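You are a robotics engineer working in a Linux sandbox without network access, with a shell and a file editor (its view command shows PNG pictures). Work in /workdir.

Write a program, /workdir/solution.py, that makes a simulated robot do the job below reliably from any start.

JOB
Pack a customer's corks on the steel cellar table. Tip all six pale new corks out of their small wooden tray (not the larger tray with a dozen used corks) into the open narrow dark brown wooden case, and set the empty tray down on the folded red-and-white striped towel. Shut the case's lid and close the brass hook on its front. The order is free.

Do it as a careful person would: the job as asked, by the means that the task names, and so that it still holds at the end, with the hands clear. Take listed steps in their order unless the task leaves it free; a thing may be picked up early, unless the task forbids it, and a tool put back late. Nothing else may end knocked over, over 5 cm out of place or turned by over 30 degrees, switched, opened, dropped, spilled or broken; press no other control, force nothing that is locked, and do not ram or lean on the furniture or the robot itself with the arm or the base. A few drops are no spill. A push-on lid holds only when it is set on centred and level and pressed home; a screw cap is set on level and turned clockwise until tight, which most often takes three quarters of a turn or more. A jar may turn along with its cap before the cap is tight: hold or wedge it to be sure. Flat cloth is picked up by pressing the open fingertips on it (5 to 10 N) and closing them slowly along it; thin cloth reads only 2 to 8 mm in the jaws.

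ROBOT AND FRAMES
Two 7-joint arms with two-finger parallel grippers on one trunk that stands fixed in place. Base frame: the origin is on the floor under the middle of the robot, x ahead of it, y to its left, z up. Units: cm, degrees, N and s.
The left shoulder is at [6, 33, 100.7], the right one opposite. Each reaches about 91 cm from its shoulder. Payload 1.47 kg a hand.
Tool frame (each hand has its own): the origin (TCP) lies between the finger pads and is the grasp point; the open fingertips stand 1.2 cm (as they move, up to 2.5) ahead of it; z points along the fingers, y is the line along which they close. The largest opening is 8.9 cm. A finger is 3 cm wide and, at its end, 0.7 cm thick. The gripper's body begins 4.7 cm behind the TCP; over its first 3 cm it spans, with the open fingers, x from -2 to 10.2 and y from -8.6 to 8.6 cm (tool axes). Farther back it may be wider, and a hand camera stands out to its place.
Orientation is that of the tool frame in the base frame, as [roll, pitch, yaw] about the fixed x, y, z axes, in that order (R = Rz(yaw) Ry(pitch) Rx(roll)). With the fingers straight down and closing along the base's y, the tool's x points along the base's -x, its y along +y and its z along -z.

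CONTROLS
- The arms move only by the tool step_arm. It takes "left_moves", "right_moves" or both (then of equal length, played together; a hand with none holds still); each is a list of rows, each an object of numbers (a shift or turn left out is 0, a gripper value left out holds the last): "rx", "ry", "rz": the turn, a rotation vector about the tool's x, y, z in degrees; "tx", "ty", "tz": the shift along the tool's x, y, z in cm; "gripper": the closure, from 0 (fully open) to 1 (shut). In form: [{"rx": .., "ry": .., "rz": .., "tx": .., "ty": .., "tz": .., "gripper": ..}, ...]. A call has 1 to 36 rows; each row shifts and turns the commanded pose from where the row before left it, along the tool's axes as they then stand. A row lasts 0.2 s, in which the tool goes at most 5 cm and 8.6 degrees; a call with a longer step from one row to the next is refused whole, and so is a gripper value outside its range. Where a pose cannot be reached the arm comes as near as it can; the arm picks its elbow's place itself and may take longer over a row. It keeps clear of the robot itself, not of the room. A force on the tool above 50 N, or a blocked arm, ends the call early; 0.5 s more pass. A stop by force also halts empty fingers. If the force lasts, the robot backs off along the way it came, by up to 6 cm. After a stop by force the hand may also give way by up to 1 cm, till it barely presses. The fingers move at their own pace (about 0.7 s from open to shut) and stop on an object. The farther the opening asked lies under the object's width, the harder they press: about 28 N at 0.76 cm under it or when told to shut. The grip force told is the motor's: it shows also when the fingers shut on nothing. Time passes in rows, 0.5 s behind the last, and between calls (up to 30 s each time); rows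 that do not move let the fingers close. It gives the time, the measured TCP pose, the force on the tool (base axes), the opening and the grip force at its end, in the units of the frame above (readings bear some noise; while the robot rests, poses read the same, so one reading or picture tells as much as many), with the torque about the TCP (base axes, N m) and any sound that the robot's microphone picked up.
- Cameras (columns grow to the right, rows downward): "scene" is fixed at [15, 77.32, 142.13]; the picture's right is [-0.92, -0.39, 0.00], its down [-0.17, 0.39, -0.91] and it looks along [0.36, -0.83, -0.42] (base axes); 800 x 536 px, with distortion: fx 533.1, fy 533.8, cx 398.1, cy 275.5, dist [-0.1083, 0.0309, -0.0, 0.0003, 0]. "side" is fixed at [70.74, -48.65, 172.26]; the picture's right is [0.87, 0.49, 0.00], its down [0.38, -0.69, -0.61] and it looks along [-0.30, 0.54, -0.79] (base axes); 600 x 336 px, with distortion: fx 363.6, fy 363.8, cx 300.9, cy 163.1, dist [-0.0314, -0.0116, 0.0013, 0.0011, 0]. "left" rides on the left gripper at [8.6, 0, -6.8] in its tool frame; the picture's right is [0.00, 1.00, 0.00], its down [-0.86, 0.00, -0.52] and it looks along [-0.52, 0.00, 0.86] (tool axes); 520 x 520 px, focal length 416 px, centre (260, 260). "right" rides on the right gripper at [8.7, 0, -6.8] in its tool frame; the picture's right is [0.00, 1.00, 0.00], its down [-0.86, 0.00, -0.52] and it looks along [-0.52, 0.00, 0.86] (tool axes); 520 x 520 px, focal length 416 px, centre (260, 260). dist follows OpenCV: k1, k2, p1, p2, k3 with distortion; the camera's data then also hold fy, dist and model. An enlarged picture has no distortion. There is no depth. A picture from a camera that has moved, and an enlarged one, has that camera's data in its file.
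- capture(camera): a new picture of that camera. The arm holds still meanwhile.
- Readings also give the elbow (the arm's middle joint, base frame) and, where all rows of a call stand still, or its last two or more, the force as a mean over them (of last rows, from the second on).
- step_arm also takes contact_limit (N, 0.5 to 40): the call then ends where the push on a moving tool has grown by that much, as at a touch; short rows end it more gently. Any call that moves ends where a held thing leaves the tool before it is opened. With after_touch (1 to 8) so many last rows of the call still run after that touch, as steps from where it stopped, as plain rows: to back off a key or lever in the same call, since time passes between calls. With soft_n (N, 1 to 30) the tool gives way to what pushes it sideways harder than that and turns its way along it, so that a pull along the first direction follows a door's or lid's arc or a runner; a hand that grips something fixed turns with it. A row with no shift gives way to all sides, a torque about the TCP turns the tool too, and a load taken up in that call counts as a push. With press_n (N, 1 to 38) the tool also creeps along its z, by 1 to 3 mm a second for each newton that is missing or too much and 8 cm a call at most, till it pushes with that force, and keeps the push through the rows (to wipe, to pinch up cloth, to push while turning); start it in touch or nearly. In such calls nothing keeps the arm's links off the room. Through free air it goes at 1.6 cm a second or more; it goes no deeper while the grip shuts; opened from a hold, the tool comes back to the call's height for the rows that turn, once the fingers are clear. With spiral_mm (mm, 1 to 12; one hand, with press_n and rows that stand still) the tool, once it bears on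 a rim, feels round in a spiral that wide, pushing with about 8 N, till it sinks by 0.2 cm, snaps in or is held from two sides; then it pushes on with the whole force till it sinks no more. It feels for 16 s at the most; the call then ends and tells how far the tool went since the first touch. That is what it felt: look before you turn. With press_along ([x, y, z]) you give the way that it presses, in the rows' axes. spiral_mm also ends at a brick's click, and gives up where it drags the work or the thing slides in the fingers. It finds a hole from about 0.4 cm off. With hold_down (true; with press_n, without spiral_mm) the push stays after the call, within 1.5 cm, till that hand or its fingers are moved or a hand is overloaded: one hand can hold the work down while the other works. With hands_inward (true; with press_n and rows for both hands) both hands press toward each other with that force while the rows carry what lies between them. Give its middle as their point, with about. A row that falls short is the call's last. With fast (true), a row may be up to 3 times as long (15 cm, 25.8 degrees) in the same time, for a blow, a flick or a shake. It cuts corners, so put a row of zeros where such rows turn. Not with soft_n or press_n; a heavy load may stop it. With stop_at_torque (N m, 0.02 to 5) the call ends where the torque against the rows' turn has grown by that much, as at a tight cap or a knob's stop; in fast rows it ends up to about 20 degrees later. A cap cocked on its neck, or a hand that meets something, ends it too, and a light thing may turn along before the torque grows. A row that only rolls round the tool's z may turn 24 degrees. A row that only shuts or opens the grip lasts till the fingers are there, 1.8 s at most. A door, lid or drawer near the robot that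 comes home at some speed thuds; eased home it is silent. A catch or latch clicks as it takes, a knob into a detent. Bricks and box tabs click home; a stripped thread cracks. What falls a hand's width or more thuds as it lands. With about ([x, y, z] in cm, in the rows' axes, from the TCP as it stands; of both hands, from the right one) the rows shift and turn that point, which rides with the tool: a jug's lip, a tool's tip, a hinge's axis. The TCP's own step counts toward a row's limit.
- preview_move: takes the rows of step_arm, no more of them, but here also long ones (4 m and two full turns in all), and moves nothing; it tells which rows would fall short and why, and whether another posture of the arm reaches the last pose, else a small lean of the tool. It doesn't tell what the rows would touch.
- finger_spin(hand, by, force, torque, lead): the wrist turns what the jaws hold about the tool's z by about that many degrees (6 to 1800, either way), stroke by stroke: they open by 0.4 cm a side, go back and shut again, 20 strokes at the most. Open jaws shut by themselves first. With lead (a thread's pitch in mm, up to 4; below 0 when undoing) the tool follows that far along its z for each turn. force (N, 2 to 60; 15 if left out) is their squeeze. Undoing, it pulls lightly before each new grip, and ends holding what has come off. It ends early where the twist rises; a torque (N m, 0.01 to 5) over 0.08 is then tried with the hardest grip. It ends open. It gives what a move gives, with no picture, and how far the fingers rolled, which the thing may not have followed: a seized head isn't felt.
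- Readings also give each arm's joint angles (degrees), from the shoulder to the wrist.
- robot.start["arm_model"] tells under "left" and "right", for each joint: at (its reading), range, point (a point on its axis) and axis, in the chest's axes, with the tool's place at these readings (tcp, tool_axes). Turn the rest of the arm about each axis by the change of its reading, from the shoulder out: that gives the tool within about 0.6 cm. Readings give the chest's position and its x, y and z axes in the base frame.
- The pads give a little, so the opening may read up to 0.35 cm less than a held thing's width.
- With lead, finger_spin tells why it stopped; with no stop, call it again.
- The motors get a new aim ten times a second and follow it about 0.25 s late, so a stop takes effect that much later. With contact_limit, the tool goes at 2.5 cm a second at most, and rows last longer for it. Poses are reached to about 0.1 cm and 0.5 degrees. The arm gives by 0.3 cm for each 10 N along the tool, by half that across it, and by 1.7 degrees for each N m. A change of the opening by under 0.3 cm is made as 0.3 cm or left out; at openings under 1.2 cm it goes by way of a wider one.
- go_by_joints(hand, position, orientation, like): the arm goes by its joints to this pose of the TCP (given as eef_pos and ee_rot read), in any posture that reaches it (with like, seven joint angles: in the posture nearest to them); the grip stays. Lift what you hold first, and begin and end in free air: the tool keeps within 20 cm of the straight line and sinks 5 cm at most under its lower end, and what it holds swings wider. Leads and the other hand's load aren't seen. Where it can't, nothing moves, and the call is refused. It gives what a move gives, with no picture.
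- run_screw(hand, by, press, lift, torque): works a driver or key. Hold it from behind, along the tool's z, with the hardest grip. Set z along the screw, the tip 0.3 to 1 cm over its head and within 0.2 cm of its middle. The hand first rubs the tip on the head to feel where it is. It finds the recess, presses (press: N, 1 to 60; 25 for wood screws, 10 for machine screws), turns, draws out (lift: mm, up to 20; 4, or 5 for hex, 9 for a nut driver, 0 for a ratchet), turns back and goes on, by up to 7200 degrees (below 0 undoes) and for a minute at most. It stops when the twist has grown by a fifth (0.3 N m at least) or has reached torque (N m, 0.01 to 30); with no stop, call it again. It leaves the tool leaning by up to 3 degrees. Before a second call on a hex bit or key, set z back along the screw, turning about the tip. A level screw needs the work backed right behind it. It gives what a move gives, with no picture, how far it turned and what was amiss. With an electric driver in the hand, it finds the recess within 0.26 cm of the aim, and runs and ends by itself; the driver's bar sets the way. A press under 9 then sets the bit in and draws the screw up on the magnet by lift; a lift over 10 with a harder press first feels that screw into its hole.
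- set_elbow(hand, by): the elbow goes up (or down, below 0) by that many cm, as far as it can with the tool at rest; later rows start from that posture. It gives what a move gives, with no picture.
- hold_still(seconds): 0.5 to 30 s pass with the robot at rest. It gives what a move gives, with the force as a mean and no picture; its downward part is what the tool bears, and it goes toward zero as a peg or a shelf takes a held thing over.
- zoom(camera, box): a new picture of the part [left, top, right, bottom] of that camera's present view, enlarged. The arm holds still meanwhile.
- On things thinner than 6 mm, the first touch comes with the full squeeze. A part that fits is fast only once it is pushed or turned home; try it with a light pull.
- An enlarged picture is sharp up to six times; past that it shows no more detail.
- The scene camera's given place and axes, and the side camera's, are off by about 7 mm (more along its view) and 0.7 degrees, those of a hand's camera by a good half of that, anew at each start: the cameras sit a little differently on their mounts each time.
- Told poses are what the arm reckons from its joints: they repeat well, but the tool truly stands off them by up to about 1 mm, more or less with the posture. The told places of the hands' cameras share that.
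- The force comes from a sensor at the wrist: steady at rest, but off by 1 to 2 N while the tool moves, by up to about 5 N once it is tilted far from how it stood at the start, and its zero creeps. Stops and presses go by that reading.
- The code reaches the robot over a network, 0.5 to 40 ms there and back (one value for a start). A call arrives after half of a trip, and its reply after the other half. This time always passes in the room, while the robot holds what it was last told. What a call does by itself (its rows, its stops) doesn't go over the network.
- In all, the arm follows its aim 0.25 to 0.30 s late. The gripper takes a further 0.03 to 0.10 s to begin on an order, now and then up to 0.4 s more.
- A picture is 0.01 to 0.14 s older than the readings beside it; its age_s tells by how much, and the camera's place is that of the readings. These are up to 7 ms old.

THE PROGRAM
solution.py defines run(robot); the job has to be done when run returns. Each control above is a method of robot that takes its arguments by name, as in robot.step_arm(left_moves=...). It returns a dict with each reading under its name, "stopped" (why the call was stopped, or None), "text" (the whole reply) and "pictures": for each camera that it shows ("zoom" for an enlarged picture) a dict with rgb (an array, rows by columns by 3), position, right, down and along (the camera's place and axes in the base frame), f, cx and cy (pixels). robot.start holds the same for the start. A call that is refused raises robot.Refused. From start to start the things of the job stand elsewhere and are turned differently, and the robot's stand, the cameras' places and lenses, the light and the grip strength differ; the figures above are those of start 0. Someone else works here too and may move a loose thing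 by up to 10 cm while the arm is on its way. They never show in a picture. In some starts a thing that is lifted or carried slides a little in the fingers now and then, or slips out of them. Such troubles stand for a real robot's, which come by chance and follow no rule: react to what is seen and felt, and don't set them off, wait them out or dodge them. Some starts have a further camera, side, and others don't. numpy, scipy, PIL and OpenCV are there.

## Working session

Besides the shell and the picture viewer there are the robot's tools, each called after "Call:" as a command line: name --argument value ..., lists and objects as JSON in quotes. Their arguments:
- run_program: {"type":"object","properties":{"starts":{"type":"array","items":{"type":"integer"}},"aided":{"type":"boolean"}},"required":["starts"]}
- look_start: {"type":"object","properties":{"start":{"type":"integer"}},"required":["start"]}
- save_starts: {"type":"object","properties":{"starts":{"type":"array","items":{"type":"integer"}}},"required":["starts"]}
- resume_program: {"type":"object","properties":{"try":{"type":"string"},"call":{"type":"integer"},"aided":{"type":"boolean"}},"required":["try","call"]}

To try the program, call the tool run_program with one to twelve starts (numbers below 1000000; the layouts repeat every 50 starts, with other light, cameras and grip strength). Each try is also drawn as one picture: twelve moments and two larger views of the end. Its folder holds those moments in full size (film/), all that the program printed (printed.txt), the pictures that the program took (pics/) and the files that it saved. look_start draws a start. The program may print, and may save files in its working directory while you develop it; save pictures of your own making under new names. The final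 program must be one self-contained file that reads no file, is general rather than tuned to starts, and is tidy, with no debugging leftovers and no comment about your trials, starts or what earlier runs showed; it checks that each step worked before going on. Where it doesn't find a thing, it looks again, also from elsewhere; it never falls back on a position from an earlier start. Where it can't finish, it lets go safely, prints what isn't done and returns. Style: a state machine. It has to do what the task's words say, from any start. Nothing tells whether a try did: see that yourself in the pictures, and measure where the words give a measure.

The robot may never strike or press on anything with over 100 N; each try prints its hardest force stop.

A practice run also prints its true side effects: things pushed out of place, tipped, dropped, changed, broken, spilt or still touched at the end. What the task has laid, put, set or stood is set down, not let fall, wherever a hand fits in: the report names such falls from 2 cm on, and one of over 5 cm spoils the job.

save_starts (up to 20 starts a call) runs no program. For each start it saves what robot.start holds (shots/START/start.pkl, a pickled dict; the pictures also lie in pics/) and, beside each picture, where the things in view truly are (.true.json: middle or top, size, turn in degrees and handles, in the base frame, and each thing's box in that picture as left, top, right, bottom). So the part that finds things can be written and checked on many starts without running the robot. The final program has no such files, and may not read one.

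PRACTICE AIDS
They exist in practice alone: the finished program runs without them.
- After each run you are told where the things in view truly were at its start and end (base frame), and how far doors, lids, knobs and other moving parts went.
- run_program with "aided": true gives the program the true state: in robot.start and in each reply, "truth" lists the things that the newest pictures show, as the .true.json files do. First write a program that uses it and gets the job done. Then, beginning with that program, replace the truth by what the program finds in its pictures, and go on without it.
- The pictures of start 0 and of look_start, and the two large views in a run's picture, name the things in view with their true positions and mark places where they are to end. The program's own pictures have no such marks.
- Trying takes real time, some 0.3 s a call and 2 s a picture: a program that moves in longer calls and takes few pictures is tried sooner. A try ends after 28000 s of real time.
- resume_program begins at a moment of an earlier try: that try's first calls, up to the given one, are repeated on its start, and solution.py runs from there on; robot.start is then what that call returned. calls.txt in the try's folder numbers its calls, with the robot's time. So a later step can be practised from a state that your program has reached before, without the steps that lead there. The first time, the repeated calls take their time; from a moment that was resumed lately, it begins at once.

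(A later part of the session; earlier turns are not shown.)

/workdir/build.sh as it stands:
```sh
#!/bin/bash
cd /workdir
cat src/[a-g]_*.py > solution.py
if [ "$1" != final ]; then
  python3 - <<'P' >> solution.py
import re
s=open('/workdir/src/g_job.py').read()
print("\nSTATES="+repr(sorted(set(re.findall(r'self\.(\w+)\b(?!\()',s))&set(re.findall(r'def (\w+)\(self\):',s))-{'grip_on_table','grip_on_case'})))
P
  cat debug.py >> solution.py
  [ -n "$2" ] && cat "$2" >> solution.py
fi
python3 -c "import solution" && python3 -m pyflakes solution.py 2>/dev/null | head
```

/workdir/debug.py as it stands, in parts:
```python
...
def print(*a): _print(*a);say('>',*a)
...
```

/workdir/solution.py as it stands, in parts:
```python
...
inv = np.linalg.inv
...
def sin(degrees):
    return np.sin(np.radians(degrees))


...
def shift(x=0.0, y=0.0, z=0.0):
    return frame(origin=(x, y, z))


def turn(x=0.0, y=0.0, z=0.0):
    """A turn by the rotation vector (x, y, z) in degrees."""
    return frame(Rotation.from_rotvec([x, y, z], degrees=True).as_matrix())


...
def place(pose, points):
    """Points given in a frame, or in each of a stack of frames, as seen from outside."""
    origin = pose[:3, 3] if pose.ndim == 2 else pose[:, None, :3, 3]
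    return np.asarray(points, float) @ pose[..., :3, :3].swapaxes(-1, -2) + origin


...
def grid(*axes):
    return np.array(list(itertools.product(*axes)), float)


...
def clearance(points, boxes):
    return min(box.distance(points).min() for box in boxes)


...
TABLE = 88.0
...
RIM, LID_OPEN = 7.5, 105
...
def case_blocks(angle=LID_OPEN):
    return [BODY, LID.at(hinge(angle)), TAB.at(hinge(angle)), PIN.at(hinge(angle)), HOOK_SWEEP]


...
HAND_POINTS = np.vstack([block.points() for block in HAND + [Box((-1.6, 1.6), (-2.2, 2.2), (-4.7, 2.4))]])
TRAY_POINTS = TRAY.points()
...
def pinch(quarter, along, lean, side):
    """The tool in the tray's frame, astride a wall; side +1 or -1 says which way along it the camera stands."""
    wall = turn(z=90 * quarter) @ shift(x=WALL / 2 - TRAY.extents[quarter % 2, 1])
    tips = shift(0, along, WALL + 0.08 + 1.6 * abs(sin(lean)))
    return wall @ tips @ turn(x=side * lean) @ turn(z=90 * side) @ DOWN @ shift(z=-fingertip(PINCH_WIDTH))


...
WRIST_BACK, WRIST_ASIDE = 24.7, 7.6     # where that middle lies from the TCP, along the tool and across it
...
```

Call:
resume_program --try "025_start108" --call 43 --aided true

```text
start 108: the program ran to its end; ended at 85 s after 15 calls; force stops 0; side effects: cork tray tipped; cork tray is still touched; picture: runs/026_start108/film.png
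truly, at the start (base frame, cm): cork tray middle [59.8, -35.7, 89.1], turned -2.0 degrees; presentation case middle [45.4, -7.0, 91.7], turned -90.0 degrees; new cork middle [55.2, -38.3, 90.8], turned -52.0 degrees; new cork middle [59.7, -38.5, 90.8], turned 1.0 degrees; new cork middle [64.2, -38.6, 90.8], turned 54.0 degrees; new cork middle [55.4, -32.7, 90.8], turned -17.0 degrees; new cork middle [59.9, -32.9, 90.8], turned 80.0 degrees; new cork middle [64.4, -33.0, 90.8], turned -147.0 degrees; folded tea towel middle [45.4, 15.0, 88.8], turned 90.0 degrees; sommelier case lid middle [53.4, -7.1, 100.9], turned to 105.0 degrees (shut 0.0, open 105.0); sommelier case hook middle [38.9, -5.4, 92.6], turned to 70.0 degrees (shut 0.0, open 70.0); measuring jug middle [41.9, -47.9, 95.2], turned -90.0 degrees
truly, at the end (base frame, cm): cork tray middle [46.2, -2.5, 103.3], turned 120.0 degrees; presentation case middle [45.4, -7.0, 91.7], turned -90.0 degrees; new cork middle [46.5, -13.3, 89.8], turned 78.0 degrees; new cork middle [46.7, -10.3, 89.8], turned -90.0 degrees; new cork middle [45.9, 2.9, 89.8], turned 113.0 degrees; new cork middle [44.5, -5.8, 89.8], turned 77.0 degrees; new cork middle [48.0, -1.0, 89.8], turned -151.0 degrees; new cork middle [45.3, 10.3, 90.8], turned -3.0 degrees; folded tea towel middle [45.4, 15.0, 88.8], turned 90.0 degrees; sommelier case lid middle [53.4, -7.0, 100.9], turned to 105.0 degrees (shut 0.0, open 105.0); sommelier case hook middle [38.9, -5.4, 92.6], turned to 70.0 degrees (shut 0.0, open 70.0); used cork middle [71.9, 5.0, 90.8], turned -171.0 degrees; used cork middle [71.9, -1.0, 90.8], turned -95.0 degrees; used cork middle [71.9, 11.0, 90.8], turned -22.0 degrees; used cork middle [71.9, -7.0,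 90.8], turned -48.0 degrees; measuring jug middle [41.9, -47.9, 95.2], turned -90.0 degrees
truly, parts that move: sommelier case lid turns from 0 (shut) to 105 (open) degrees: 105 at the start, 105 to 105 on the way, 105 at the end; sommelier case hook turns from 0 (shut) to 70 (open) degrees: 70 at the start, 70 to 70 on the way, 70 at the end; cork mill front roller turns from 0 (shut) to 360 (open) degrees: 0 at the start, 0 to 0 on the way, 0 at the end; cork mill drawer slides from 0 (shut) to 120 (open) mm: 0 at the start, 0 to 0 on the way, 0 at the end; cork mill crank turns from 0 (shut) to 360 (open) degrees: 0 at the start, 0 to 0 on the way, 0 at the end; cork mill rear roller turns from 0 (shut) to 360 (open) degrees: 0 at the start, 0 to 0 on the way, 0 at the end
start case[-3.8, 3.6, 11.3] tray[4.6, 4.2, 2.7] case[-4.0, -6.0, 11.6] tray[3.7, -5.3, 1.7] case[-4.1, -0.8, 10.8] tray[4.6, -0.1, 1.7] case[-6.3, 3.9, 13.7] tray[1.3, 4.8, 1.8]
85.0 case[-3.1, 6.9, 10.8] tray[4.7, 4.2, 2.7] case[-0.1, -2.2, 11.4] tray[3.6, -5.3, 1.7] case[-2.2, 2.5, 10.6] tray[4.6, -0.2, 1.7] case[-4.6, 7.2, 14.0] tray[1.4, 5.2, 1.7]
90 case[-2.8, 7.6, 10.9] tray[4.6, 4.3, 2.7] case[0.7, -1.4, 11.4] tray[3.6, -5.3, 1.7] case[-1.7, 3.3, 10.7] tray[4.6, -0.1, 1.7] case[-4.1, 7.9, 14.2] tray[1.4, 5.3, 1.7]
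95 case[-1.9, 8.5, 7.3] tray[8.0, 4.0, 4.0] case[1.1, -0.8, 11.3] tray[3.6, -5.3, 1.7] case[-1.5, 3.7, 10.6] tray[4.6, -0.2, 1.7] case[-0.7, 12.4, 8.9] tray[6.4, 6.9, 6.9]
100 case[2.0, -0.5, 11.4] tray[3.6, -5.3, 2.3] case[-1.2, 3.7, 10.8] tray[4.6, -0.1, 1.8] OUT[-0.4, 17.3, 2.8]
105 case[-1.2, 3.8, 10.7] tray[4.7, -0.1, 1.7] OUT[-0.4, 17.3, 2.8]
110 OUT[-0.4, 17.3, 2.8]
115 OUT[-0.4, 17.3, 2.8]
```

```bash
cd /workdir && ./build.sh final && cat > t31.py <<'E'
from solution import *
sh=np.array([6,33,100.7])
def reach(p):
    x,y,z=place(inv(p),sh);return np.hypot(np.hypot(x,y)-WRIST_ASIDE,z+WRIST_BACK)
def P(tilt,yaw,roll,Y,up=0):
    turned=turn(z=yaw)@turn(x=roll)@turn(y=tilt)
    lowest=place(turned,grid([0],(-7.5,7.5),(-2.2,0)))[:,2].min()
    return shift(-3.3+4*sin(yaw),Y,RIM+.8+up-lowest)@turned@shift(-6.5,0,-2.2)
G=[pinch(0,a,62,-1) for a in(2.05,.9)]
if __name__=='__main__':
  for tilt in(90,98,105,112):
    for yaw in(15,22,30):
        o=[]
        for roll in(4,10,15,20):
            T=P(tilt,yaw,roll,-1)
            o.append(f"r{roll}: {clearance(place(T@G[0],HAND_POINTS),case_blocks()):.1f}/{clearance(place(T@G[1],HAND_POINTS),case_blocks()):.1f} t{clearance(place(T,TRAY_POINTS),case_blocks()[1:4]):.1f} R{reach(shift(71.3,3,TABLE)@T@G[0]):.0f}")
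        print(tilt,yaw,' | '.join(o))
E
python3 t31.py
```

```text
90 15 r4: 2.3/2.2 t6.1 R62 | r10: 3.5/3.3 t6.1 R63 | r15: 4.4/3.8 t6.2 R64 | r20: 4.6/3.9 t6.2 R66
90 22 r4: 2.3/2.2 t4.8 R59 | r10: 3.4/3.3 t4.8 R60 | r15: 4.4/4.1 t4.9 R62 | r20: 5.2/4.7 t5.0 R63
90 30 r4: 2.2/2.2 t3.4 R56 | r10: 3.4/3.2 t3.4 R57 | r15: 4.3/4.1 t3.5 R59 | r20: 5.1/4.8 t3.6 R60
98 15 r4: 0.7/0.6 t6.1 R63 | r10: 2.0/1.8 t6.1 R64 | r15: 3.0/2.7 t6.1 R65 | r20: 3.8/3.4 t6.2 R66
98 22 r4: 0.5/0.6 t4.8 R60 | r10: 1.8/1.8 t4.8 R61 | r15: 2.9/2.7 t4.9 R63 | r20: 3.8/3.5 t4.8 R64
98 30 r4: 0.4/0.4 t3.4 R57 | r10: 1.7/1.6 t3.4 R58 | r15: 2.7/2.5 t3.5 R59 | r20: 3.6/3.4 t3.1 R61
105 15 r4: 0.0/0.0 t5.9 R64 | r10: 0.7/0.5 t5.6 R65 | r15: 1.6/1.5 t5.3 R66 | r20: 2.5/2.3 t5.0 R67
105 22 r4: 0.0/0.0 t4.7 R61 | r10: 0.5/0.4 t4.2 R62 | r15: 1.5/1.3 t3.9 R63 | r20: 2.4/2.2 t3.5 R64
105 30 r4: 0.0/0.0 t3.4 R58 | r10: 0.2/0.2 t2.8 R59 | r15: 1.2/1.1 t2.4 R60 | r20: 2.1/2.0 t1.9 R61
112 15 r4: 0.0/0.0 t4.5 R65 | r10: 0.0/0.0 t4.1 R66 | r15: 0.5/0.2 t3.8 R66 | r20: 1.3/1.2 t3.5 R67
112 22 r4: 0.0/0.0 t3.3 R62 | r10: 0.0/0.0 t2.9 R63 | r15: 0.1/0.1 t2.5 R63 | r20: 1.1/0.9 t2.1 R64
112 30 r4: 0.0/0.0 t2.2 R58 | r10: 0.0/0.0 t1.7 R59 | r15: 0.0/0.0 t1.2 R60 | r20: 0.7/0.7 t0.7 R61
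```

```bash
cd /workdir && ls && cat src/e_poses.py && cat src/g_job.py
```

```text
base.py
base2.py
build.sh
col.pkl
col.py
common.py
debug.py
dev.py
drop.py
ed.py
explore.py
extra.py
fing0.py
fing1.py
fing2.py
fing3.py
geo.py
geo2.py
kin.py
lg.py
lid.py
lidfn.py
mkdrop.sh
mkmove.sh
mkres.py
mont.py
mounts.pkl
mounts.py
mounts2.pkl
mounts3.pkl
move.py
ov.py
ov2.py
pics
proto.py
proto2.py
proto3.py
rep.py
runs
seg.pkl
shots
solution.py
src
src_016
src_021
start0
stub.py
summ.py
t1.py
t10.py
t11.py
t12.py
t13.py
t14.py
t15.py
t16.py
t17.py
t18.py
t19.pkl
t19.py
t2.py
t20.py
t21.pkl
t21.py
t22.py
t23.py
t24.py
t25.py
t26.py
t27.py
t28.py
t29.py
t3.pkl
t3.py
t30.py
t31.py
t4.py
t5.py
t6.py
t7.py
t8.py
t9.py
tri.py
v
vis0.py


# ---------------------------------------------------------------- tool poses and paths

DOWN = turn(x=180)                      # fingers down, camera on the far side
INWARD = turn(z=180) @ DOWN             # fingers down, camera on the robot's side
SLANTED = turn(y=-45) @ DOWN            # fingers down and ahead, camera above them
PINCH_WIDTH = 1.6
CORK_PLAY = 1.3                         # how much wider than a cork the fingers open for it
CORK_APPROACH = 20                      # how far the hand feels its way to a cork
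FRONT_LIMIT = 4.8                       # how near to the open lid the tray may come, along the case's x
PASSING_Y = 22                          # where a carried tray clears the case's left end
PERCH_Y = -6.5                          # where the case's front and end walls bear the tray
HAND_POINTS = np.vstack([block.points() for block in HAND + [Box((-1.6, 1.6), (-2.2, 2.2), (-4.7, 2.4))]])
TRAY_POINTS = TRAY.points()


def eased(path, count):
    return [path(share) for share in smooth(np.arange(1, count + 1) / count)]


def levelled(tray):
    return shift(*tray[:3, 3]) @ turn(z=heading(tray @ turn(z=90)) - 90)


def half_extents(tray):
    return np.abs(tray[:2, :2]) @ TRAY.extents[:2, 1]


def pinch(quarter, along, lean, side):
    """The tool in the tray's frame, astride a wall; side +1 or -1 says which way along it the camera stands."""
    wall = turn(z=90 * quarter) @ shift(x=WALL / 2 - TRAY.extents[quarter % 2, 1])
    tips = shift(0, along, WALL + 0.08 + 1.6 * abs(sin(lean)))
    return wall @ tips @ turn(x=side * lean) @ turn(z=90 * side) @ DOWN @ shift(z=-fingertip(PINCH_WIDTH))


def on_short_wall(grip):
    return abs(grip[1, 1]) > 0.7


def wall_facing(tray, inward):
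    """The wall from which the way into the tray is nearest to a direction."""
    return max(range(4), key=lambda quarter: (tray @ turn(z=90 * quarter))[:3, 0] @ inward)


def gaps_in_wall(quarter):
    """Places along a wall, first those between the standing corks."""
    return (0, -1.2, 1.2) if quarter % 2 else (-2.25, 2.25, 0, -4.6)


def room(tray, grip):
    """How far a held tray, given in the case's frame, and the hand are from the case."""
    return clearance(np.vstack([place(tray, TRAY_POINTS), place(tray @ grip, HAND_POINTS)]), case_blocks())


def free_way(tool, margin, length=8):
    """Whether the hand can come along its fingers to a pose in the case's frame, clear of the case and the table."""
    points = np.vstack([place(tool @ shift(z=-back), HAND_POINTS) for back in range(0, length + 1, 4)])
    return clearance(points, case_blocks()) > margin and points[:, 2].min() > 0.1


def cork_grips(wanted, corks, open_place):
    """Ways to grip a cork on the table as (cork, tool pose, width), the best first.

    The fingers should keep clear of the other corks, and the hand should lean toward an open place.
    """
    ways = []
    for cork, (lean, spin) in itertools.product(wanted, grid((0, -15, -30, 20, 40), (0, 90, 180, 270))):
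        standing = abs(cork[2, 0]) > 0.7
        width = CORK_LENGTH if spin % 180 and not standing else CORK_WIDTH
        tips = shift(*cork[:2, 3], TABLE + 0.45 + 1.6 * abs(sin(lean))) @ turn(z=heading(cork @ turn(z=90)) + 90 + spin)
        tool = tips @ turn(y=-lean) @ DOWN @ shift(z=-fingertip(width))
        jaws = [block.at(tool) for block in fingers(width + CORK_PLAY)]
        gaps = [clearance(place(other, np.outer((-1.2, 0, 1.2), X)), jaws) for other in corks if other is not cork]
        ways.append((apart(tool @ shift(z=-10), open_place) - 12 * min([1.5, *gaps]), cork, tool, width))
    return [way[1:] for way in sorted(ways, key=lambda way: way[0])]


def low_path(tray, grip, front=FRONT_LIMIT):
    """Tray poses just above the table, round the lid to beside the case, in the case's frame."""
    pose = tray
    half = half_extents(pose)
    goal = np.array([min(pose[0, 3], front - half[0]), max(pose[1, 3], -14.3 - half[1])])
    path = [pose]
    while norm(goal - pose[:2, 3]) > 0.3:
        x, y = np.clip(goal - pose[:2, 3], -0.5, 0.5)
        steps = [step @ pose for step in (shift(y=y), shift(x=x)) if norm(step[:3, 3]) > 0.01]
        needed = min(1.5, room(pose, grip)) - 1e-6
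        steps = [step for step in steps if room(step, grip) >= needed]
        if not steps:
            break
        pose = steps[0]
        path.append(pose)
    return path[::4] + [pose]


def path_over_case(start, spin):
    """Tray poses up from beside the case and over its end, turning by spin degrees, in the case's frame."""
    x, y, z = start[:3, 3]
    height = RIM + 3

    def over(share):
        turned = turn(z=heading(start) + spin * np.clip((share - 0.25) / 0.75, 0, 1))
        front = FRONT_LIMIT - half_extents(turned)[0]
        return shift(np.interp(share, (0, 0.25), (x, front)), np.interp(share, (0, 0.55), (y, PERCH_Y)), height) @ turned

    return eased(lambda share: shift(z=(height - z) * share) @ start, 5) + eased(over, 14 + int(abs(spin) / 7))


def pouring(tilt):
    """The tray in the case's frame, tipped over a long wall that stays just above the opening.

    At first that wall is near the front and central, as tumbling corks fly a little; then the tray swings to the
    left, so that the hand passes the lid.
    """
    yaw = 2 + 28 * smooth((tilt - 45) / 55)
    turned = turn(z=yaw) @ turn(x=4 * smooth((tilt - 65) / 35)) @ turn(y=tilt)
    lowest = place(turned, grid([0], (-7.5, 7.5), (-2.2, 0)))[:, 2].min()
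    lip = shift(-3.3 + 4 * sin(yaw), -0.5 + 4.5 * smooth((tilt - 60) / 35), RIM + 0.8 - lowest)
    return lip @ turned @ shift(-6.5, 0, -2.2)


LID_SECTION = np.vstack([Box(block.extents[0], (-7.5, -7.5), block.extents[2]).points(0.1) for block in (LID, TAB)])


def fork(angle, extra=0.0):
    """The tool in the case's frame, and its opening, with the lid's tab loosely between the fingers."""
    pitch = np.interp(angle, (0, 60, LID_OPEN), (50, 53, 55))
    depth = np.interp(angle, (0, 15, 50, 78, LID_OPEN), (1.3, 1.4, 2.6, 2.9, 3.6))
    tab = shift(*place(hinge(angle), (-13, -7.5, 1.1))) @ turn(y=pitch - 90) @ turn(z=90) @ DOWN
    section = place(inv(tab) @ hinge(angle), LID_SECTION)
    between = section[section[:, 2] < depth + 0.2, 1]
    opening = min(8.8, np.ptp(between) + 0.6 + extra)
    return tab @ shift(0, between.max() + 0.3 + (extra - opening) / 2, depth - fingertip(opening)), opening


def pushing_hook(angle):
    """The shut fingers in the case's frame, with a tip's edge against the hook's arm."""
    touch = place(hook_pivot(angle), (-0.35, 1.6, 4.3)) + (0, 0.62, -0.85)
    return shift(*touch) @ SLANTED @ shift(-1.6, 0, -2.5)


# ---------------------------------------------------------------- the job

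PATIENCE = 7                            # visits to one state before the job is given up
POURED, PLACED = "tip the corks into the case", "set the tray down on the towel"
SHUT, HOOKED = "shut the lid", "close the hook"
TAKING_PLACES = 2.05, 3.2, 0.9          # along the tray's near wall
LOOKOUTS = (42, 24, 120), (54, 30, 124), (32, 24, 124), (46, 34, 132)
ASIDE = 42, 36, 126                     # where a hand waits while the other works in the middle


class Job:
    """A state machine: each state is a method that does one step, checks it and names the next state."""

    def __init__(self, robot):
        readings = dict(robot.start)
        self.left, self.right = Arm(robot, readings, "left"), Arm(robot, readings, "right")
        self.arms = self.right, self.left
        self.case = self.tray = self.towel = None
        self.tray_seen = 0              # the share of the tray's outline that its last picture showed
        self.lid, self.lids = LID_OPEN, [LID_OPEN]
        self.misses = 0                 # grasps in a row that got nothing
        self.spots, self.lost = [], []  # where corks may lie on the table, and those that cannot be got
        self.upset = False              # whether anything has gone wrong
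        self.to_do = {POURED, PLACED, SHUT, HOOKED}
        self.troubles = Setback, robot.Refused, np.linalg.LinAlgError

    def work(self):
        state, visits = self.calibrate, Counter()
        while state and visits[state] < PATIENCE:
            visits[state] += 1
            try:
                state = state()
            except self.troubles as trouble:
                print(f"{state.__name__}: {trouble}")
                state = self.recover
        try:
            self.clear_hands()
        except self.troubles as trouble:
            print(f"The hands could not be cleared: {trouble}")
        for goal in (POURED, PLACED, SHUT, HOOKED):
            print(("Not done: " if goal in self.to_do else "Done: ") + goal)

    # ------------------------------------------------------------ looking

    def look(self, arm):
        picture = arm.picture()
        other = self.left if arm is self.right else self.right
        blinds = [block.at(arm.pose) for block in fingers(arm.width)] + other.blocks()
        return View(picture, camera_pose(picture) @ arm.mount, arm.white, blinds)

    def look_out(self, lookout):
        for arm in sorted(self.arms, key=lambda arm: arm.sign * arm.pose[1, 3]):
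            arm.look_out(*lookout)
        return [self.look(arm) for arm in self.arms]

    def past_tray(self, view):
        """The same view for things that the tray may hide."""
        held = [arm.load for arm in self.arms if arm.held == WALL]
        return view.behind([LOADED_TRAY.at(pose) for pose in held or [self.tray] if pose is not None])

    def see_case(self, *views):
        """Find the case, first where it was; once the lid has been touched, it may be open or shut."""
        sights = list(itertools.product(map(self.past_tray, views), self.lids))
        options = [(fit_case(view, self.case, lid), lid) for view, lid in sights if self.case is not None]
        if not any(match.quality > 0.6 and match.seen > 0.35 for match, _ in options):
            found = [(find_case(view, lid), lid) for view, lid in sights]
            options += [(match, lid) for match, lid in found if match.seen > 0.35]
        options = [(match, lid) for match, lid in options if sure(match)]
        if options:
            match, self.lid = max(options, key=lambda option: option[0].quality + 0.1 * option[0].seen)
            self.case = match.pose
        return bool(options)

    def see_tray(self, *views, heights=SUPPORTS):
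        matches = [find_level_tray(view, height) for view in views for height in heights]
        if self.tray is not None:
            matches += [as_small_tray(view, fit_tray(view, self.tray)) for view in views]
        if best_of(matches).quality < 0.62 and self.upset and self.case is not None:
            matches += [find_leaning_tray(view, self.case) for view in views]
        match = best_of(matches)
        if sure(match):
            self.tray, self.tray_seen = match.pose, match.seen
        return sure(match)

    def see_towel(self, *views):
        match = best_of(find_towel(self.past_tray(view)) for view in views)
        if sure(match) and (self.towel is None or match.seen > 0.8 or apart(match.pose, self.towel) > 2.5):
            self.towel = shift(*match.pose[:3, 3])
        return sure(match)

    def still_there(self, view, name, shape):
        """Refine the pose of the case or tray from close by; tells whether it is where it was."""
        pose = getattr(self, name)
        match = fit([(view, shape)], pose, 0.25 * ON_TABLE)
        if not sure(match) or apart(match.pose, pose) > 0.9:
            return False
        setattr(self, name, match.pose)
        return True

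    def see_load(self, view, arm):
        """Find how the tray lies in the fingers by now; a view of a part of it only tells of a clear slide."""
        spread = IN_FINGERS[[1, 0, 2, 4, 3, 5]] if on_short_wall(arm.grip) else IN_FINGERS
        match = fit([(view, TRAY_SHAPE)], arm.load, spread, search=9)
        slide = norm(place(match.pose, TRAY_POINTS) - place(arm.load, TRAY_POINTS), axis=1).max()
        if sure(match) and (match.seen > 0.55 or slide > 1.2):
            arm.grip = inv(match.pose) @ arm.pose

    def watch_case(self, arm):
        view = self.look(arm)
        if not self.see_case(view):
            raise Setback("the case is not in sight")
        return view

    # ------------------------------------------------------------ states

    def calibrate(self):
        """Find how each hand camera sits on its mount, from the fingers in its picture."""
        for arm in self.arms:
            for lookout in LOOKOUTS:
                arm.look_out(*lookout, opening=0)
                shut = arm.picture(), arm.pose
                arm.set_opening(FULL_WIDTH)
                wide = arm.picture(), arm.pose
                arm.white = white_of(wide[0]["rgb"])
                match = camera_mount([wide, shut], arm.white)
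                if match.quality > 0.6:
                    arm.mount = match.pose
                    break
        return self.survey

    def survey(self):
        """Look over the table, from further places if need be, and choose the next step."""
        missing = {"case": self.see_case}
        if PLACED in self.to_do:
            self.tray = None
            missing = {"tray": self.see_tray, **missing}
        if self.towel is None:
            missing["towel"] = self.see_towel
        for lookout in LOOKOUTS:
            views = self.look_out(lookout)
            missing = {name: see for name, see in missing.items() if not see(*views)}
            if not missing:
                return self.next_step()
        print("Not found:", ", ".join(missing))
        return None

    def close_in_on_tray(self):
        """A tray seen in part may be misjudged: look again with it in the middle of the picture."""
        x, y = self.tray[:2, 3]
        arm = self.left if y > 0 else self.right
        arm.look_out(x - 12, abs(y) + 7, 120)
        if not self.see_tray(self.look(arm)):
            raise Setback("the tray is not in sight")
        arm.look_out(*LOOKOUTS[0])

    def next_step(self):
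        if PLACED not in self.to_do:
            return self.count if self.lid else self.hook
        if self.tray_seen < 0.85:
            self.close_in_on_tray()
        tray = inv(self.case) @ self.tray
        if tray[1, 3] > 12:
            return self.take
< truncated lines 392-428 >
...ening(opening)
        arm.move(arm.near(arm.pose @ shift(z=-4)), step=2)
        self.misses += 1
        return False

    def pinch_from_above(self, grips):
        """Take the tray with the right hand; grips() lists the ways to do so for where the tray is by then."""
        arm, high = self.right, True
        for _ in range(8):
            skipped = max(0, self.misses - 1)
            grip, planned = self.free_grip(arm, grips(), skipped), self.tray
            above = shift(z=13) @ planned @ grip @ shift(y=3)
            (arm.travel if high else arm.move)(arm.near(above), opening=PINCH_WIDTH)
            high = False
            if not self.see_tray(self.look(arm), heights=[planned[2, 3]]):
                raise Setback("the tray is no longer where it was")
            if apart(self.tray, planned) > 2 or abs(self.tray[:3, 0] @ planned[:3, 0]) < cos(10):
                continue
            grip = self.free_grip(arm, grips(), skipped)
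            if self.misses and slope(self.tray) < 10:
                self.brush_corks(arm, grip)
            arm.move(self.tray @ grip @ shift(z=-5), step=3)
            if self.still_there(self.look(arm), "tray", TRAY_SHAPE):
                arm.move(self.tray @ grip @ shift(z=-3.5))
                if self.close_on(arm, self.tray, grip, WALL):
                    return
        raise Setback("the tray's wall could not be gripped")

    def brush_corks(self, arm, grip):
        """Pass the fingertips inward just over the wall, to push away corks that lie where they are to go."""
        over, inward = self.tray @ shift(z=1.85) @ grip, np.sign(inv(grip)[1, 3])
        outside = over @ shift(y=-2.5 * inward)
        arm.move(shift(z=3.5) @ outside, step=3)
        if not arm.feel(outside, force=3):
            arm.feel(over @ shift(y=0.8 * inward), force=3, step=0.5)
        arm.move(over, step=1)

    def free_grip(self, arm, grips, skipped):
        """Of the grips on the tray for which the arm has room and reach, the first after so many."""
        tray = inv(self.case) @ self.tray
        margin = 1 if tray[2, 3] < 1 else 0.4
        free = (grip for grip in grips if arm.can_reach(self.tray @ grip @ shift(z=-5)) and free_way(tray @ grip, margin))
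        free = list(itertools.islice(free, skipped + 1))
        if not free:
            raise Setback("the hand cannot get at the tray")
        return free[skipped % len(free)]

    def pinches(self, inward, leans):
        """The right hand's grips on the wall from which the tray lies in a direction of the case's frame."""
        wall = wall_facing(inv(self.case) @ self.tray, inward)
        return [pinch(wall, along, lean, 1) for lean in leans for along in gaps_in_wall(wall)]

    def pick(self):
        """Pinch the tray's near wall with the right hand while the left one looks at the case."""
        aside = max(13, (inv(self.case) @ self.tray)[1, 3] + 28)
        self.left.travel(self.case @ shift(-14, aside, 32) @ INWARD, opening=FULL_WIDTH)
        leans = (0, 15, 30) if slope(self.tray) < 15 else (0,)
        self.pinch_from_above(lambda: self.pinches(X, leans) + self.pinches(Y, (0, -20, -40)))
        self.watch_case(self.left)
        return self.carry

    def carry(self):
        """Bring the tray low to the case, then up, and rest it on the rim, where the left hand can get at it."""
        arm, grip = self.right, self.right.grip
        cramped = grip[2, 0] > sin(5)
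        arm.rise(1.8 if slope(arm.load) < 15 else TABLE + RIM + 3 - arm.load[2, 3], step=1.5)
        low = low_path(levelled(inv(self.case) @ arm.load), grip, FRONT_LIMIT + 3 * cramped)
        if cramped:
            arm.move(*(self.case @ pose @ grip for pose in low))
            self.let_go(arm)
            arm.move(arm.pose @ shift(z=-5), step=2)
            return self.pick
        spared = np.clip(heading(self.case) - 5, 0, 15) * on_short_wall(grip)
        spin = 90 * on_short_wall(grip) - spared - heading(low[-1] @ grip @ turn(z=90))
        path = low + path_over_case(low[-1], spin)
        arm.move(*(arm.near(self.case @ pose @ grip) for pose in path), swing=6)
        self.see_load(self.watch_case(self.left), arm)
        arm.move(arm.near(self.case @ path[-1] @ arm.grip), step=2, swing=4)
        arm.feel(shift(z=-3.6) @ arm.pose, force=4, step=0.5)
        self.tray = shift(z=TABLE + RIM - arm.load[2, 3]) @ arm.load
        if on_short_wall(grip) and arm.load[2, 3] < TABLE + RIM + 0.7:
            return self.take
        arm.set_opening(PINCH_WIDTH)
        arm.rise(6, step=2)
        return self.steady

    def steady(self):
        """Hold the tray on the rim by its right wall."""
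        self.pinch_from_above(lambda: self.pinches(Y, (0, -12, -24)))
        return self.take

    def take(self):
        """Pinch the tray's near long wall with the left hand, slanting in from the left."""
        arm = self.left
        for attempt in range(4):
            self.tray = self.tray @ turn(z=180 * (self.tray[:3, 0] @ self.case[:3, 0] < 0))
            grips = [pinch(0, along, lean, -1) for lean, along in grid((62, 35, 10), TAKING_PLACES)]
            grip = self.free_grip(arm, grips, self.misses)
            far = shift(z=6) @ self.tray @ grip @ shift(0, -2.5, -9)
            (arm.move if attempt else arm.travel)(far, opening=PINCH_WIDTH)
            match = fit_tray(self.look(arm), self.tray)
            if not sure(match):
                break
            self.tray = match.pose
            arm.move(self.tray @ grip @ shift(z=-4), step=2)
            if not self.still_there(self.look(arm), "tray", TRAY_SHAPE):
                continue
            arm.move(self.tray @ grip @ shift(z=-3.5))
            if self.close_on(arm, self.tray, grip, WALL):
                if self.right.grip is not None:
                    self.right.set_opening(PINCH_WIDTH)
                    self.right.rise(6, step=2)
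                return self.pour if POURED in self.to_do else self.set_down
        raise Setback("the left hand could not take the tray")

    def pour(self):
        """Tip the tray over the case; the right camera first sees how it lies in the fingers."""
        arm = self.left

        def tip(*tilts):
            arm.move(*(self.case @ pouring(tilt) @ arm.grip for tilt in tilts))

        self.right.travel(self.case @ shift(-8, -14, 28) @ turn(z=35) @ SLANTED, opening=FULL_WIDTH)
        arm.rise(1.2, step=0.6)
        self.see_load(self.look(arm), arm)
        lifted = shift(z=TABLE + RIM + 2.5 - arm.load[2, 3]) @ arm.pose
        arm.move(lifted, self.case @ pouring(15) @ arm.grip, step=1.8, swing=4)
        self.see_load(self.watch_case(self.right), arm)
        tip(*np.arange(15, 61, 2.5))
        tip(*np.arange(62.5, 116, 2.5))
        self.to_do.remove(POURED)
        tip(*range(110, 59, -5))
        arm.move(self.case @ shift(-3, 6, RIM + 2.5) @ arm.grip)
        return self.set_down

    def set_down(self):
        """Look at the towel from beside the held tray, lower the tray onto it and see that it stands there."""
        arm = self.left

        def past_case(pose, x, y, z):
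            """The tool with the tray near a pose, but far enough to the left to pass the case."""
            spot = (inv(self.case) @ pose)[:2, 3] + (x, y)
            return self.case @ shift(spot[0], max(spot[1], PASSING_Y), z) @ arm.grip

        height = max(arm.load[2, 3] - TABLE + 1, 7)
        arm.move(shift(z=TABLE + height - arm.load[2, 3]) @ arm.pose, past_case(arm.load, 0, 0, height), step=3.5)
        for x, y in ((11, 0), (20, 3), (11, 10)):
            arm.move(arm.near(past_case(self.towel, x, y, 7)), step=3.5)
            view = self.look(arm)
            self.see_load(view, arm)
            if self.see_towel(view):
                break
        spot = shift(*(inv(self.case) @ self.towel)[:2, 3], 4.2)
        while room(spot, arm.grip) < 1.4:
            spot = shift(y=0.2) @ spot
        arm.move(past_case(self.towel, 0, 0, 5.5), self.case @ spot @ arm.grip, step=2.5)
        self.let_go(arm)
        arm.move(arm.pose @ shift(z=-5), step=1.5)
        arm.rise(14, opening=FULL_WIDTH)
        if not self.tray_on_towel():
            raise Setback("the tray does not stand on the towel")
        self.to_do.remove(PLACED)
        return self.count

    def tray_on_towel(self):
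        view = self.look(self.left)
        level = self.see_tray(view, heights=[TOWEL_TOP]) and abs(self.tray[2, 3] - TOWEL_TOP) < 0.1
        return level and apart(self.tray, self.towel) < 4

    def count(self):
        """See that the corks are in the case."""
        self.right.travel(self.case @ shift(-5, -3, 26) @ turn(z=15) @ SLANTED, opening=FULL_WIDTH)
        view = self.look(self.right)
        self.see_case(view)
        return self.search if count_corks(view, self.case) < CORKS or self.upset else self.shut

    def search(self):
        """Look over the table for places where a cork may have gone astray."""
        self.spots = []
        for lookout in LOOKOUTS[:4 if self.upset else 2]:
            for view in self.look_out(lookout):
                matches = find_strays(self.past_tray(view), self.case)
                self.note_spots(match.pose for match in matches if match.quality > 0.25)
        return self.gather if self.spots else self.shut

    def note_spots(self, poses):
        for pose in poses:
            if all(apart(pose, spot) > 2 for spot in self.spots + self.lost):
                self.spots.append(pose)

    def gather(self):
        """See each of those places from close by, and put the corks that are there in the case."""
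        failed = []
        for attempt in range(5 * CORKS):
            if not self.spots:
                break
            spot = self.spots[0]
            arm, other = (self.left, self.right) if (inv(self.case) @ spot)[1, 3] > 4 else self.arms
            other.look_out(*ASIDE)
            corks = self.corks_in_sight(arm, spot)
            near = [cork for cork in corks if apart(cork, spot) < 6 and all(apart(cork, it) > 2 for it in self.lost)]
            self.spots = [it for it in self.spots if apart(it, spot) > 6]
            for cork, tool, width in cork_grips(near, corks, self.case @ shift(-12, 12 * arm.sign)):
                tried = [difference(tool, it) for it in failed if apart(it, tool) < 2]
                if len(tried) < 4 and all(norm(step[3:]) > 25 for step in tried) and self.handy(arm, tool):
                    if self.fetch_cork(arm, cork, tool, width, arm.sign * (7 - 3 * (attempt % 3))):
                        corks = [it for it in corks if it is not cork]
                    else:
                        failed.append(tool)
                    break
            else:
                self.lost += near
            self.note_spots(corks)
        if self.lost or self.spots:
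            self.to_do.add(POURED)
        self.left.look_out(*ASIDE)
        return self.shut

    def corks_in_sight(self, arm, spot):
        """The corks round a place on which two pictures agree; what lies below the table seems to move."""
        sightings = []
        for back, aside in ((11, 8), (5, 4)):
            arm.look_out(spot[0, 3] - back, arm.sign * spot[1, 3] + aside, TABLE + 24)
            sightings.append(find_strays(self.past_tray(self.look(arm)), self.case))
        first = [match.pose for match in sightings[0] if match.quality > 0.25]
        return [match.pose for match in sightings[1] if sure(match) and any(apart(match.pose, it) < 1.2 for it in first)]

    def handy(self, arm, tool):
        """Whether a hand can get to a pose with its camera turned from the things at the back and the side."""
        camera_x, camera_y = tool[:2, 0]
        turned_in = camera_x < 0.35 and arm.sign * camera_y < 0.1
        return turned_in and arm.can_reach(tool @ shift(z=-5)) and free_way(inv(self.case) @ tool, 0.5, CORK_APPROACH)

    def fetch_cork(self, arm, cork, tool, width, along):
        """Put a cork in the case, at a place along it; tells whether the fingers got it."""
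        above = arm.near(tool @ shift(z=-CORK_APPROACH))
        arm.travel(above, opening=width + CORK_PLAY)
        got = self.close_on(arm, cork, inv(cork) @ tool, width)
        arm.move(above, step=3)
        if got:
            inside = self.case @ shift(-0.5, along, RIM + 0.5) @ SLANTED
            arm.travel(inside @ shift(z=-12))
            arm.feel(inside, force=3)
            arm.set_opening(width + CORK_PLAY)
            arm.move(inside @ shift(z=-12))
        return got

    def shut(self):
        """Lead the lid down by its tab, which lies loosely between the fingers."""
        arm = self.right
        pose, opening = fork(self.lid, extra=1.5)
        arm.travel(self.case @ pose @ shift(z=-12), opening=opening)
        if not self.still_there(self.past_tray(self.look(arm)), "case", case_shape(self.lid)):
            raise Setback("the case is no longer where it was")
        self.lids = [LID_OPEN, 0]
        arm.move(self.case @ pose, step=1.5)
        for angles in (np.arange(self.lid, 12, -3), np.arange(min(self.lid, 12), -1.1, -0.75)):
            forks = [fork(max(angle, 0)) for angle in angles]
            poses = [self.case @ shift(z=0.2 * min(angle, 0)) @ pose for angle, (pose, _) in zip(angles, forks)]
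            rows = arm.rows(poses, 5, 8.5)
            arm.play([dict(row, gripper=closure(opening)) for row, (_, opening) in zip(rows, forks)])
        arm.move(shift(-1.5, 0, 0.5) @ arm.pose, shift(-3, 0, 8) @ arm.pose, step=1.5)
        return self.hook

    def inspect_front(self):
        """Look at the case's front; tells whether the lid is down and the hook closed."""
        self.right.move(self.case @ shift(-6, -1, 12) @ pushing_hook(8), opening=FULL_WIDTH)
        view = self.past_tray(self.look(self.right))
        angle, match = lid_angle(view, self.case)
        if not sure(match) or apart(match.pose, self.case) > 1.5:
            raise Setback("the case is no longer where it was")
        self.case, self.lid = match.pose, angle if angle > 5 else 0
        return self.lid == 0, hook_closed(view, self.case)

    def hook(self):
        """Push the hook over its pin with the shut fingers."""
        arm = self.right
        shut, hooked = self.inspect_front()
        if not shut:
            return self.shut
        self.to_do.discard(SHUT)
        if hooked:
            self.to_do.discard(HOOKED)
            return None
        arm.move(self.case @ shift(-3, -1, 5) @ pushing_hook(82), step=3, opening=0)
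        if not self.still_there(self.past_tray(self.look(arm)), "case", case_shape(0)):
            raise Setback("the case is no longer where it was")
        arm.move(self.case @ shift(x=-2.5) @ pushing_hook(82), self.case @ pushing_hook(82), step=1.2)
        arm.move(*(self.case @ pushing_hook(angle) for angle in np.linspace(80, -7, 23)))
        arm.move(self.case @ pushing_hook(8), self.case @ shift(-5, -1, 5) @ pushing_hook(8), step=1.5)
        return self.hook


def run(robot):
    Job(robot).work()
```

```bash
cd /workdir && cat t29.py t31.py t28.py mkres.py build.sh
```

```text
from solution import *
import solution as S, pickle
from kin import L as KL
def new(tilt,y0=2,Y0=-0.5,X0=-3.3,a=45):
    late=smooth((tilt-65)/35);yaw=y0+(30-y0)*smooth((tilt-a)/(100-a))
    turned=turn(z=yaw)@turn(x=4*late)@turn(y=tilt)
    lowest=place(turned,grid([0],(-7.5,7.5),(-2.2,0)))[:,2].min()
    return shift(X0+4*sin(yaw),Y0+(4-Y0)*smooth((tilt-60)/35),RIM+.8-lowest)@turned@shift(-6.5,0,-2.2)
sh=np.array([6,33,100.7])
def reach(p):
    x,y,z=place(inv(p),sh);return np.hypot(np.hypot(x,y)-WRIST_ASIDE,z+WRIST_BACK)
tilts=np.arange(15,116,5)
for name,f in(('old',pouring),('new',new)):
    for lean,along in((62,2.05),(62,3.2),(62,.9),(62,-2.05),(35,2.05),(10,2.05)):
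        g=pinch(0,along,lean,-1)
        c=[clearance(place(f(t)@g,HAND_POINTS),case_blocks()) for t in tilts]
        print(name,lean,along,'hand',np.round(min(c),1),tilts[np.argmin(c)],'tray',round(min(clearance(place(f(t),TRAY_POINTS),case_blocks()[1:4]) for t in tilts),1),'reach',[round(max(reach(shift(x,y,TABLE)@f(t)@g) for t in tilts),1) for x,y in((71,-12),(71,3),(66,-2))])
q0=np.array(pickle.load(open('runs/024_start71/log.pkl','rb'))['log'][13]['read']['left_joint angles'])
g=pinch(0,2.05,62,-1)
for name,f in(('old',pouring),('new',new)):
  for x,y in((45,-12),(45,3),(58,-7),(71,-12),(71,3)):
    q=q0;Q=[];E=[]
    for t in tilts:
        P=shift(x,y,TABLE)@f(t)@g;q,e=KL.ik(P[:3,3],P[:3,:3],q);Q.append(q);E.append(e)
    Q=np.array(Q);print(name,x,y,'err',round(max(E),2),'margin',np.minimum(Q-KL.lo,KL.hi-Q).min(0).round())
from solution import *
sh=np.array([6,33,100.7])
def reach(p):
    x,y,z=place(inv(p),sh);return np.hypot(np.hypot(x,y)-WRIST_ASIDE,z+WRIST_BACK)
def P(tilt,yaw,roll,Y,up=0):
    turned=turn(z=yaw)@turn(x=roll)@turn(y=tilt)
    lowest=place(turned,grid([0],(-7.5,7.5),(-2.2,0)))[:,2].min()
    return shift(-3.3+4*sin(yaw),Y,RIM+.8+up-lowest)@turned@shift(-6.5,0,-2.2)
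G=[pinch(0,a,62,-1) for a in(2.05,.9)]
if __name__=='__main__':
  for tilt in(90,98,105,112):
    for yaw in(15,22,30):
        o=[]
        for roll in(4,10,15,20):
            T=P(tilt,yaw,roll,-1)
            o.append(f"r{roll}: {clearance(place(T@G[0],HAND_POINTS),case_blocks()):.1f}/{clearance(place(T@G[1],HAND_POINTS),case_blocks()):.1f} t{clearance(place(T,TRAY_POINTS),case_blocks()[1:4]):.1f} R{reach(shift(71.3,3,TABLE)@T@G[0]):.0f}")
        print(tilt,yaw,' | '.join(o))
import glob,pickle,numpy as np,sys,re,os
allY=[];n=0
for f in sorted(glob.glob('runs/%s_*/log.pkl'%(sys.argv[1] if len(sys.argv)>1 else '0*'))):
    try: L=pickle.load(open(f,'rb'))['log']
    except Exception: continue
    txt=open(os.path.dirname(f)+'/debug.txt').read() if os.path.exists(os.path.dirname(f)+'/debug.txt') else ''
    upset='DROP' in txt or 'lost its hold' in txt
    best=None;out=[]
    for e in L:
        if e['tag'] not in('set_down','count','search','gather','shut'): continue
        c=[t for t in e['truth'] if t['name']=='presentation case']
        if not c: continue
        c=c[0];a=np.radians(c['yaw']+90);R=np.array([[np.cos(a),np.sin(a)],[-np.sin(a),np.cos(a)]])
        P=[np.r_[R@(np.array(t['centre'][:2])-c['centre'][:2]),t['centre'][2]-88] for t in e['truth'] if t['name']=='new cork']
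        ins=[p for p in P if abs(p[0])<5.3 and abs(p[1])<12.3]
        out+=[tuple(np.round(p).tolist()) for p in P if not(abs(p[0])<5.3 and abs(p[1])<12.3)]
        if e['tag']=='count' and best is None: best=ins
    if best is None: continue
    if not upset: allY+=best;n+=1
    if not upset and(out or len(best)<6): print(f.split('/')[1],len(best),set(out))
A=np.array(allY);print(n,'pours; Y pct',np.percentile(A[:,1],[0,5,25,50,75,95,100]).round(1),'X',np.percentile(A[:,0],[0,25,50,75,100]).round(1),'z',np.percentile(A[:,2],[50,90,97,100]).round(1))
import pickle,sys,numpy as np
e=pickle.load(open(f'runs/{sys.argv[1]}/log.pkl','rb'))['log']
e=[x for x in e if x['tag']=='set_down'][0]
open('solution.py','a').write(f'''
def run(robot):
    j=Job(robot);arm=j.left;case=np.array({e['case'].tolist()});arm.grip=np.array({e['grips'][0].tolist()});arm.held=WALL
    def show(tag):
        r=robot.capture(camera='right');o=[]
        for t in r['truth']:
            if t['name']=='new cork':
                p=place(inv(case),t['centre']);q=place(inv(arm.load),t['centre'])
                if p[2]>5: o.append(f"case{{p.round(1).tolist()}} tray{{q.round(1).tolist()}}")
                elif abs(p[1])>12: o.append(f"OUT{{p.round(1).tolist()}}")
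        print(tag,*o)
    show('start')
    for ts in {sys.argv[2]}:
        arm.move(*(case@pouring(t)@arm.grip for t in ts));show(ts[-1])
''')
#!/bin/bash
cd /workdir
cat src/[a-g]_*.py > solution.py
if [ "$1" != final ]; then
  python3 - <<'P' >> solution.py
import re
s=open('/workdir/src/g_job.py').read()
print("\nSTATES="+repr(sorted(set(re.findall(r'self\.(\w+)\b(?!\()',s))&set(re.findall(r'def (\w+)\(self\):',s))-{'grip_on_table','grip_on_case'})))
P
  cat debug.py >> solution.py
  [ -n "$2" ] && cat "$2" >> solution.py
fi
python3 -c "import solution" && python3 -m pyflakes solution.py 2>/dev/null | head
```

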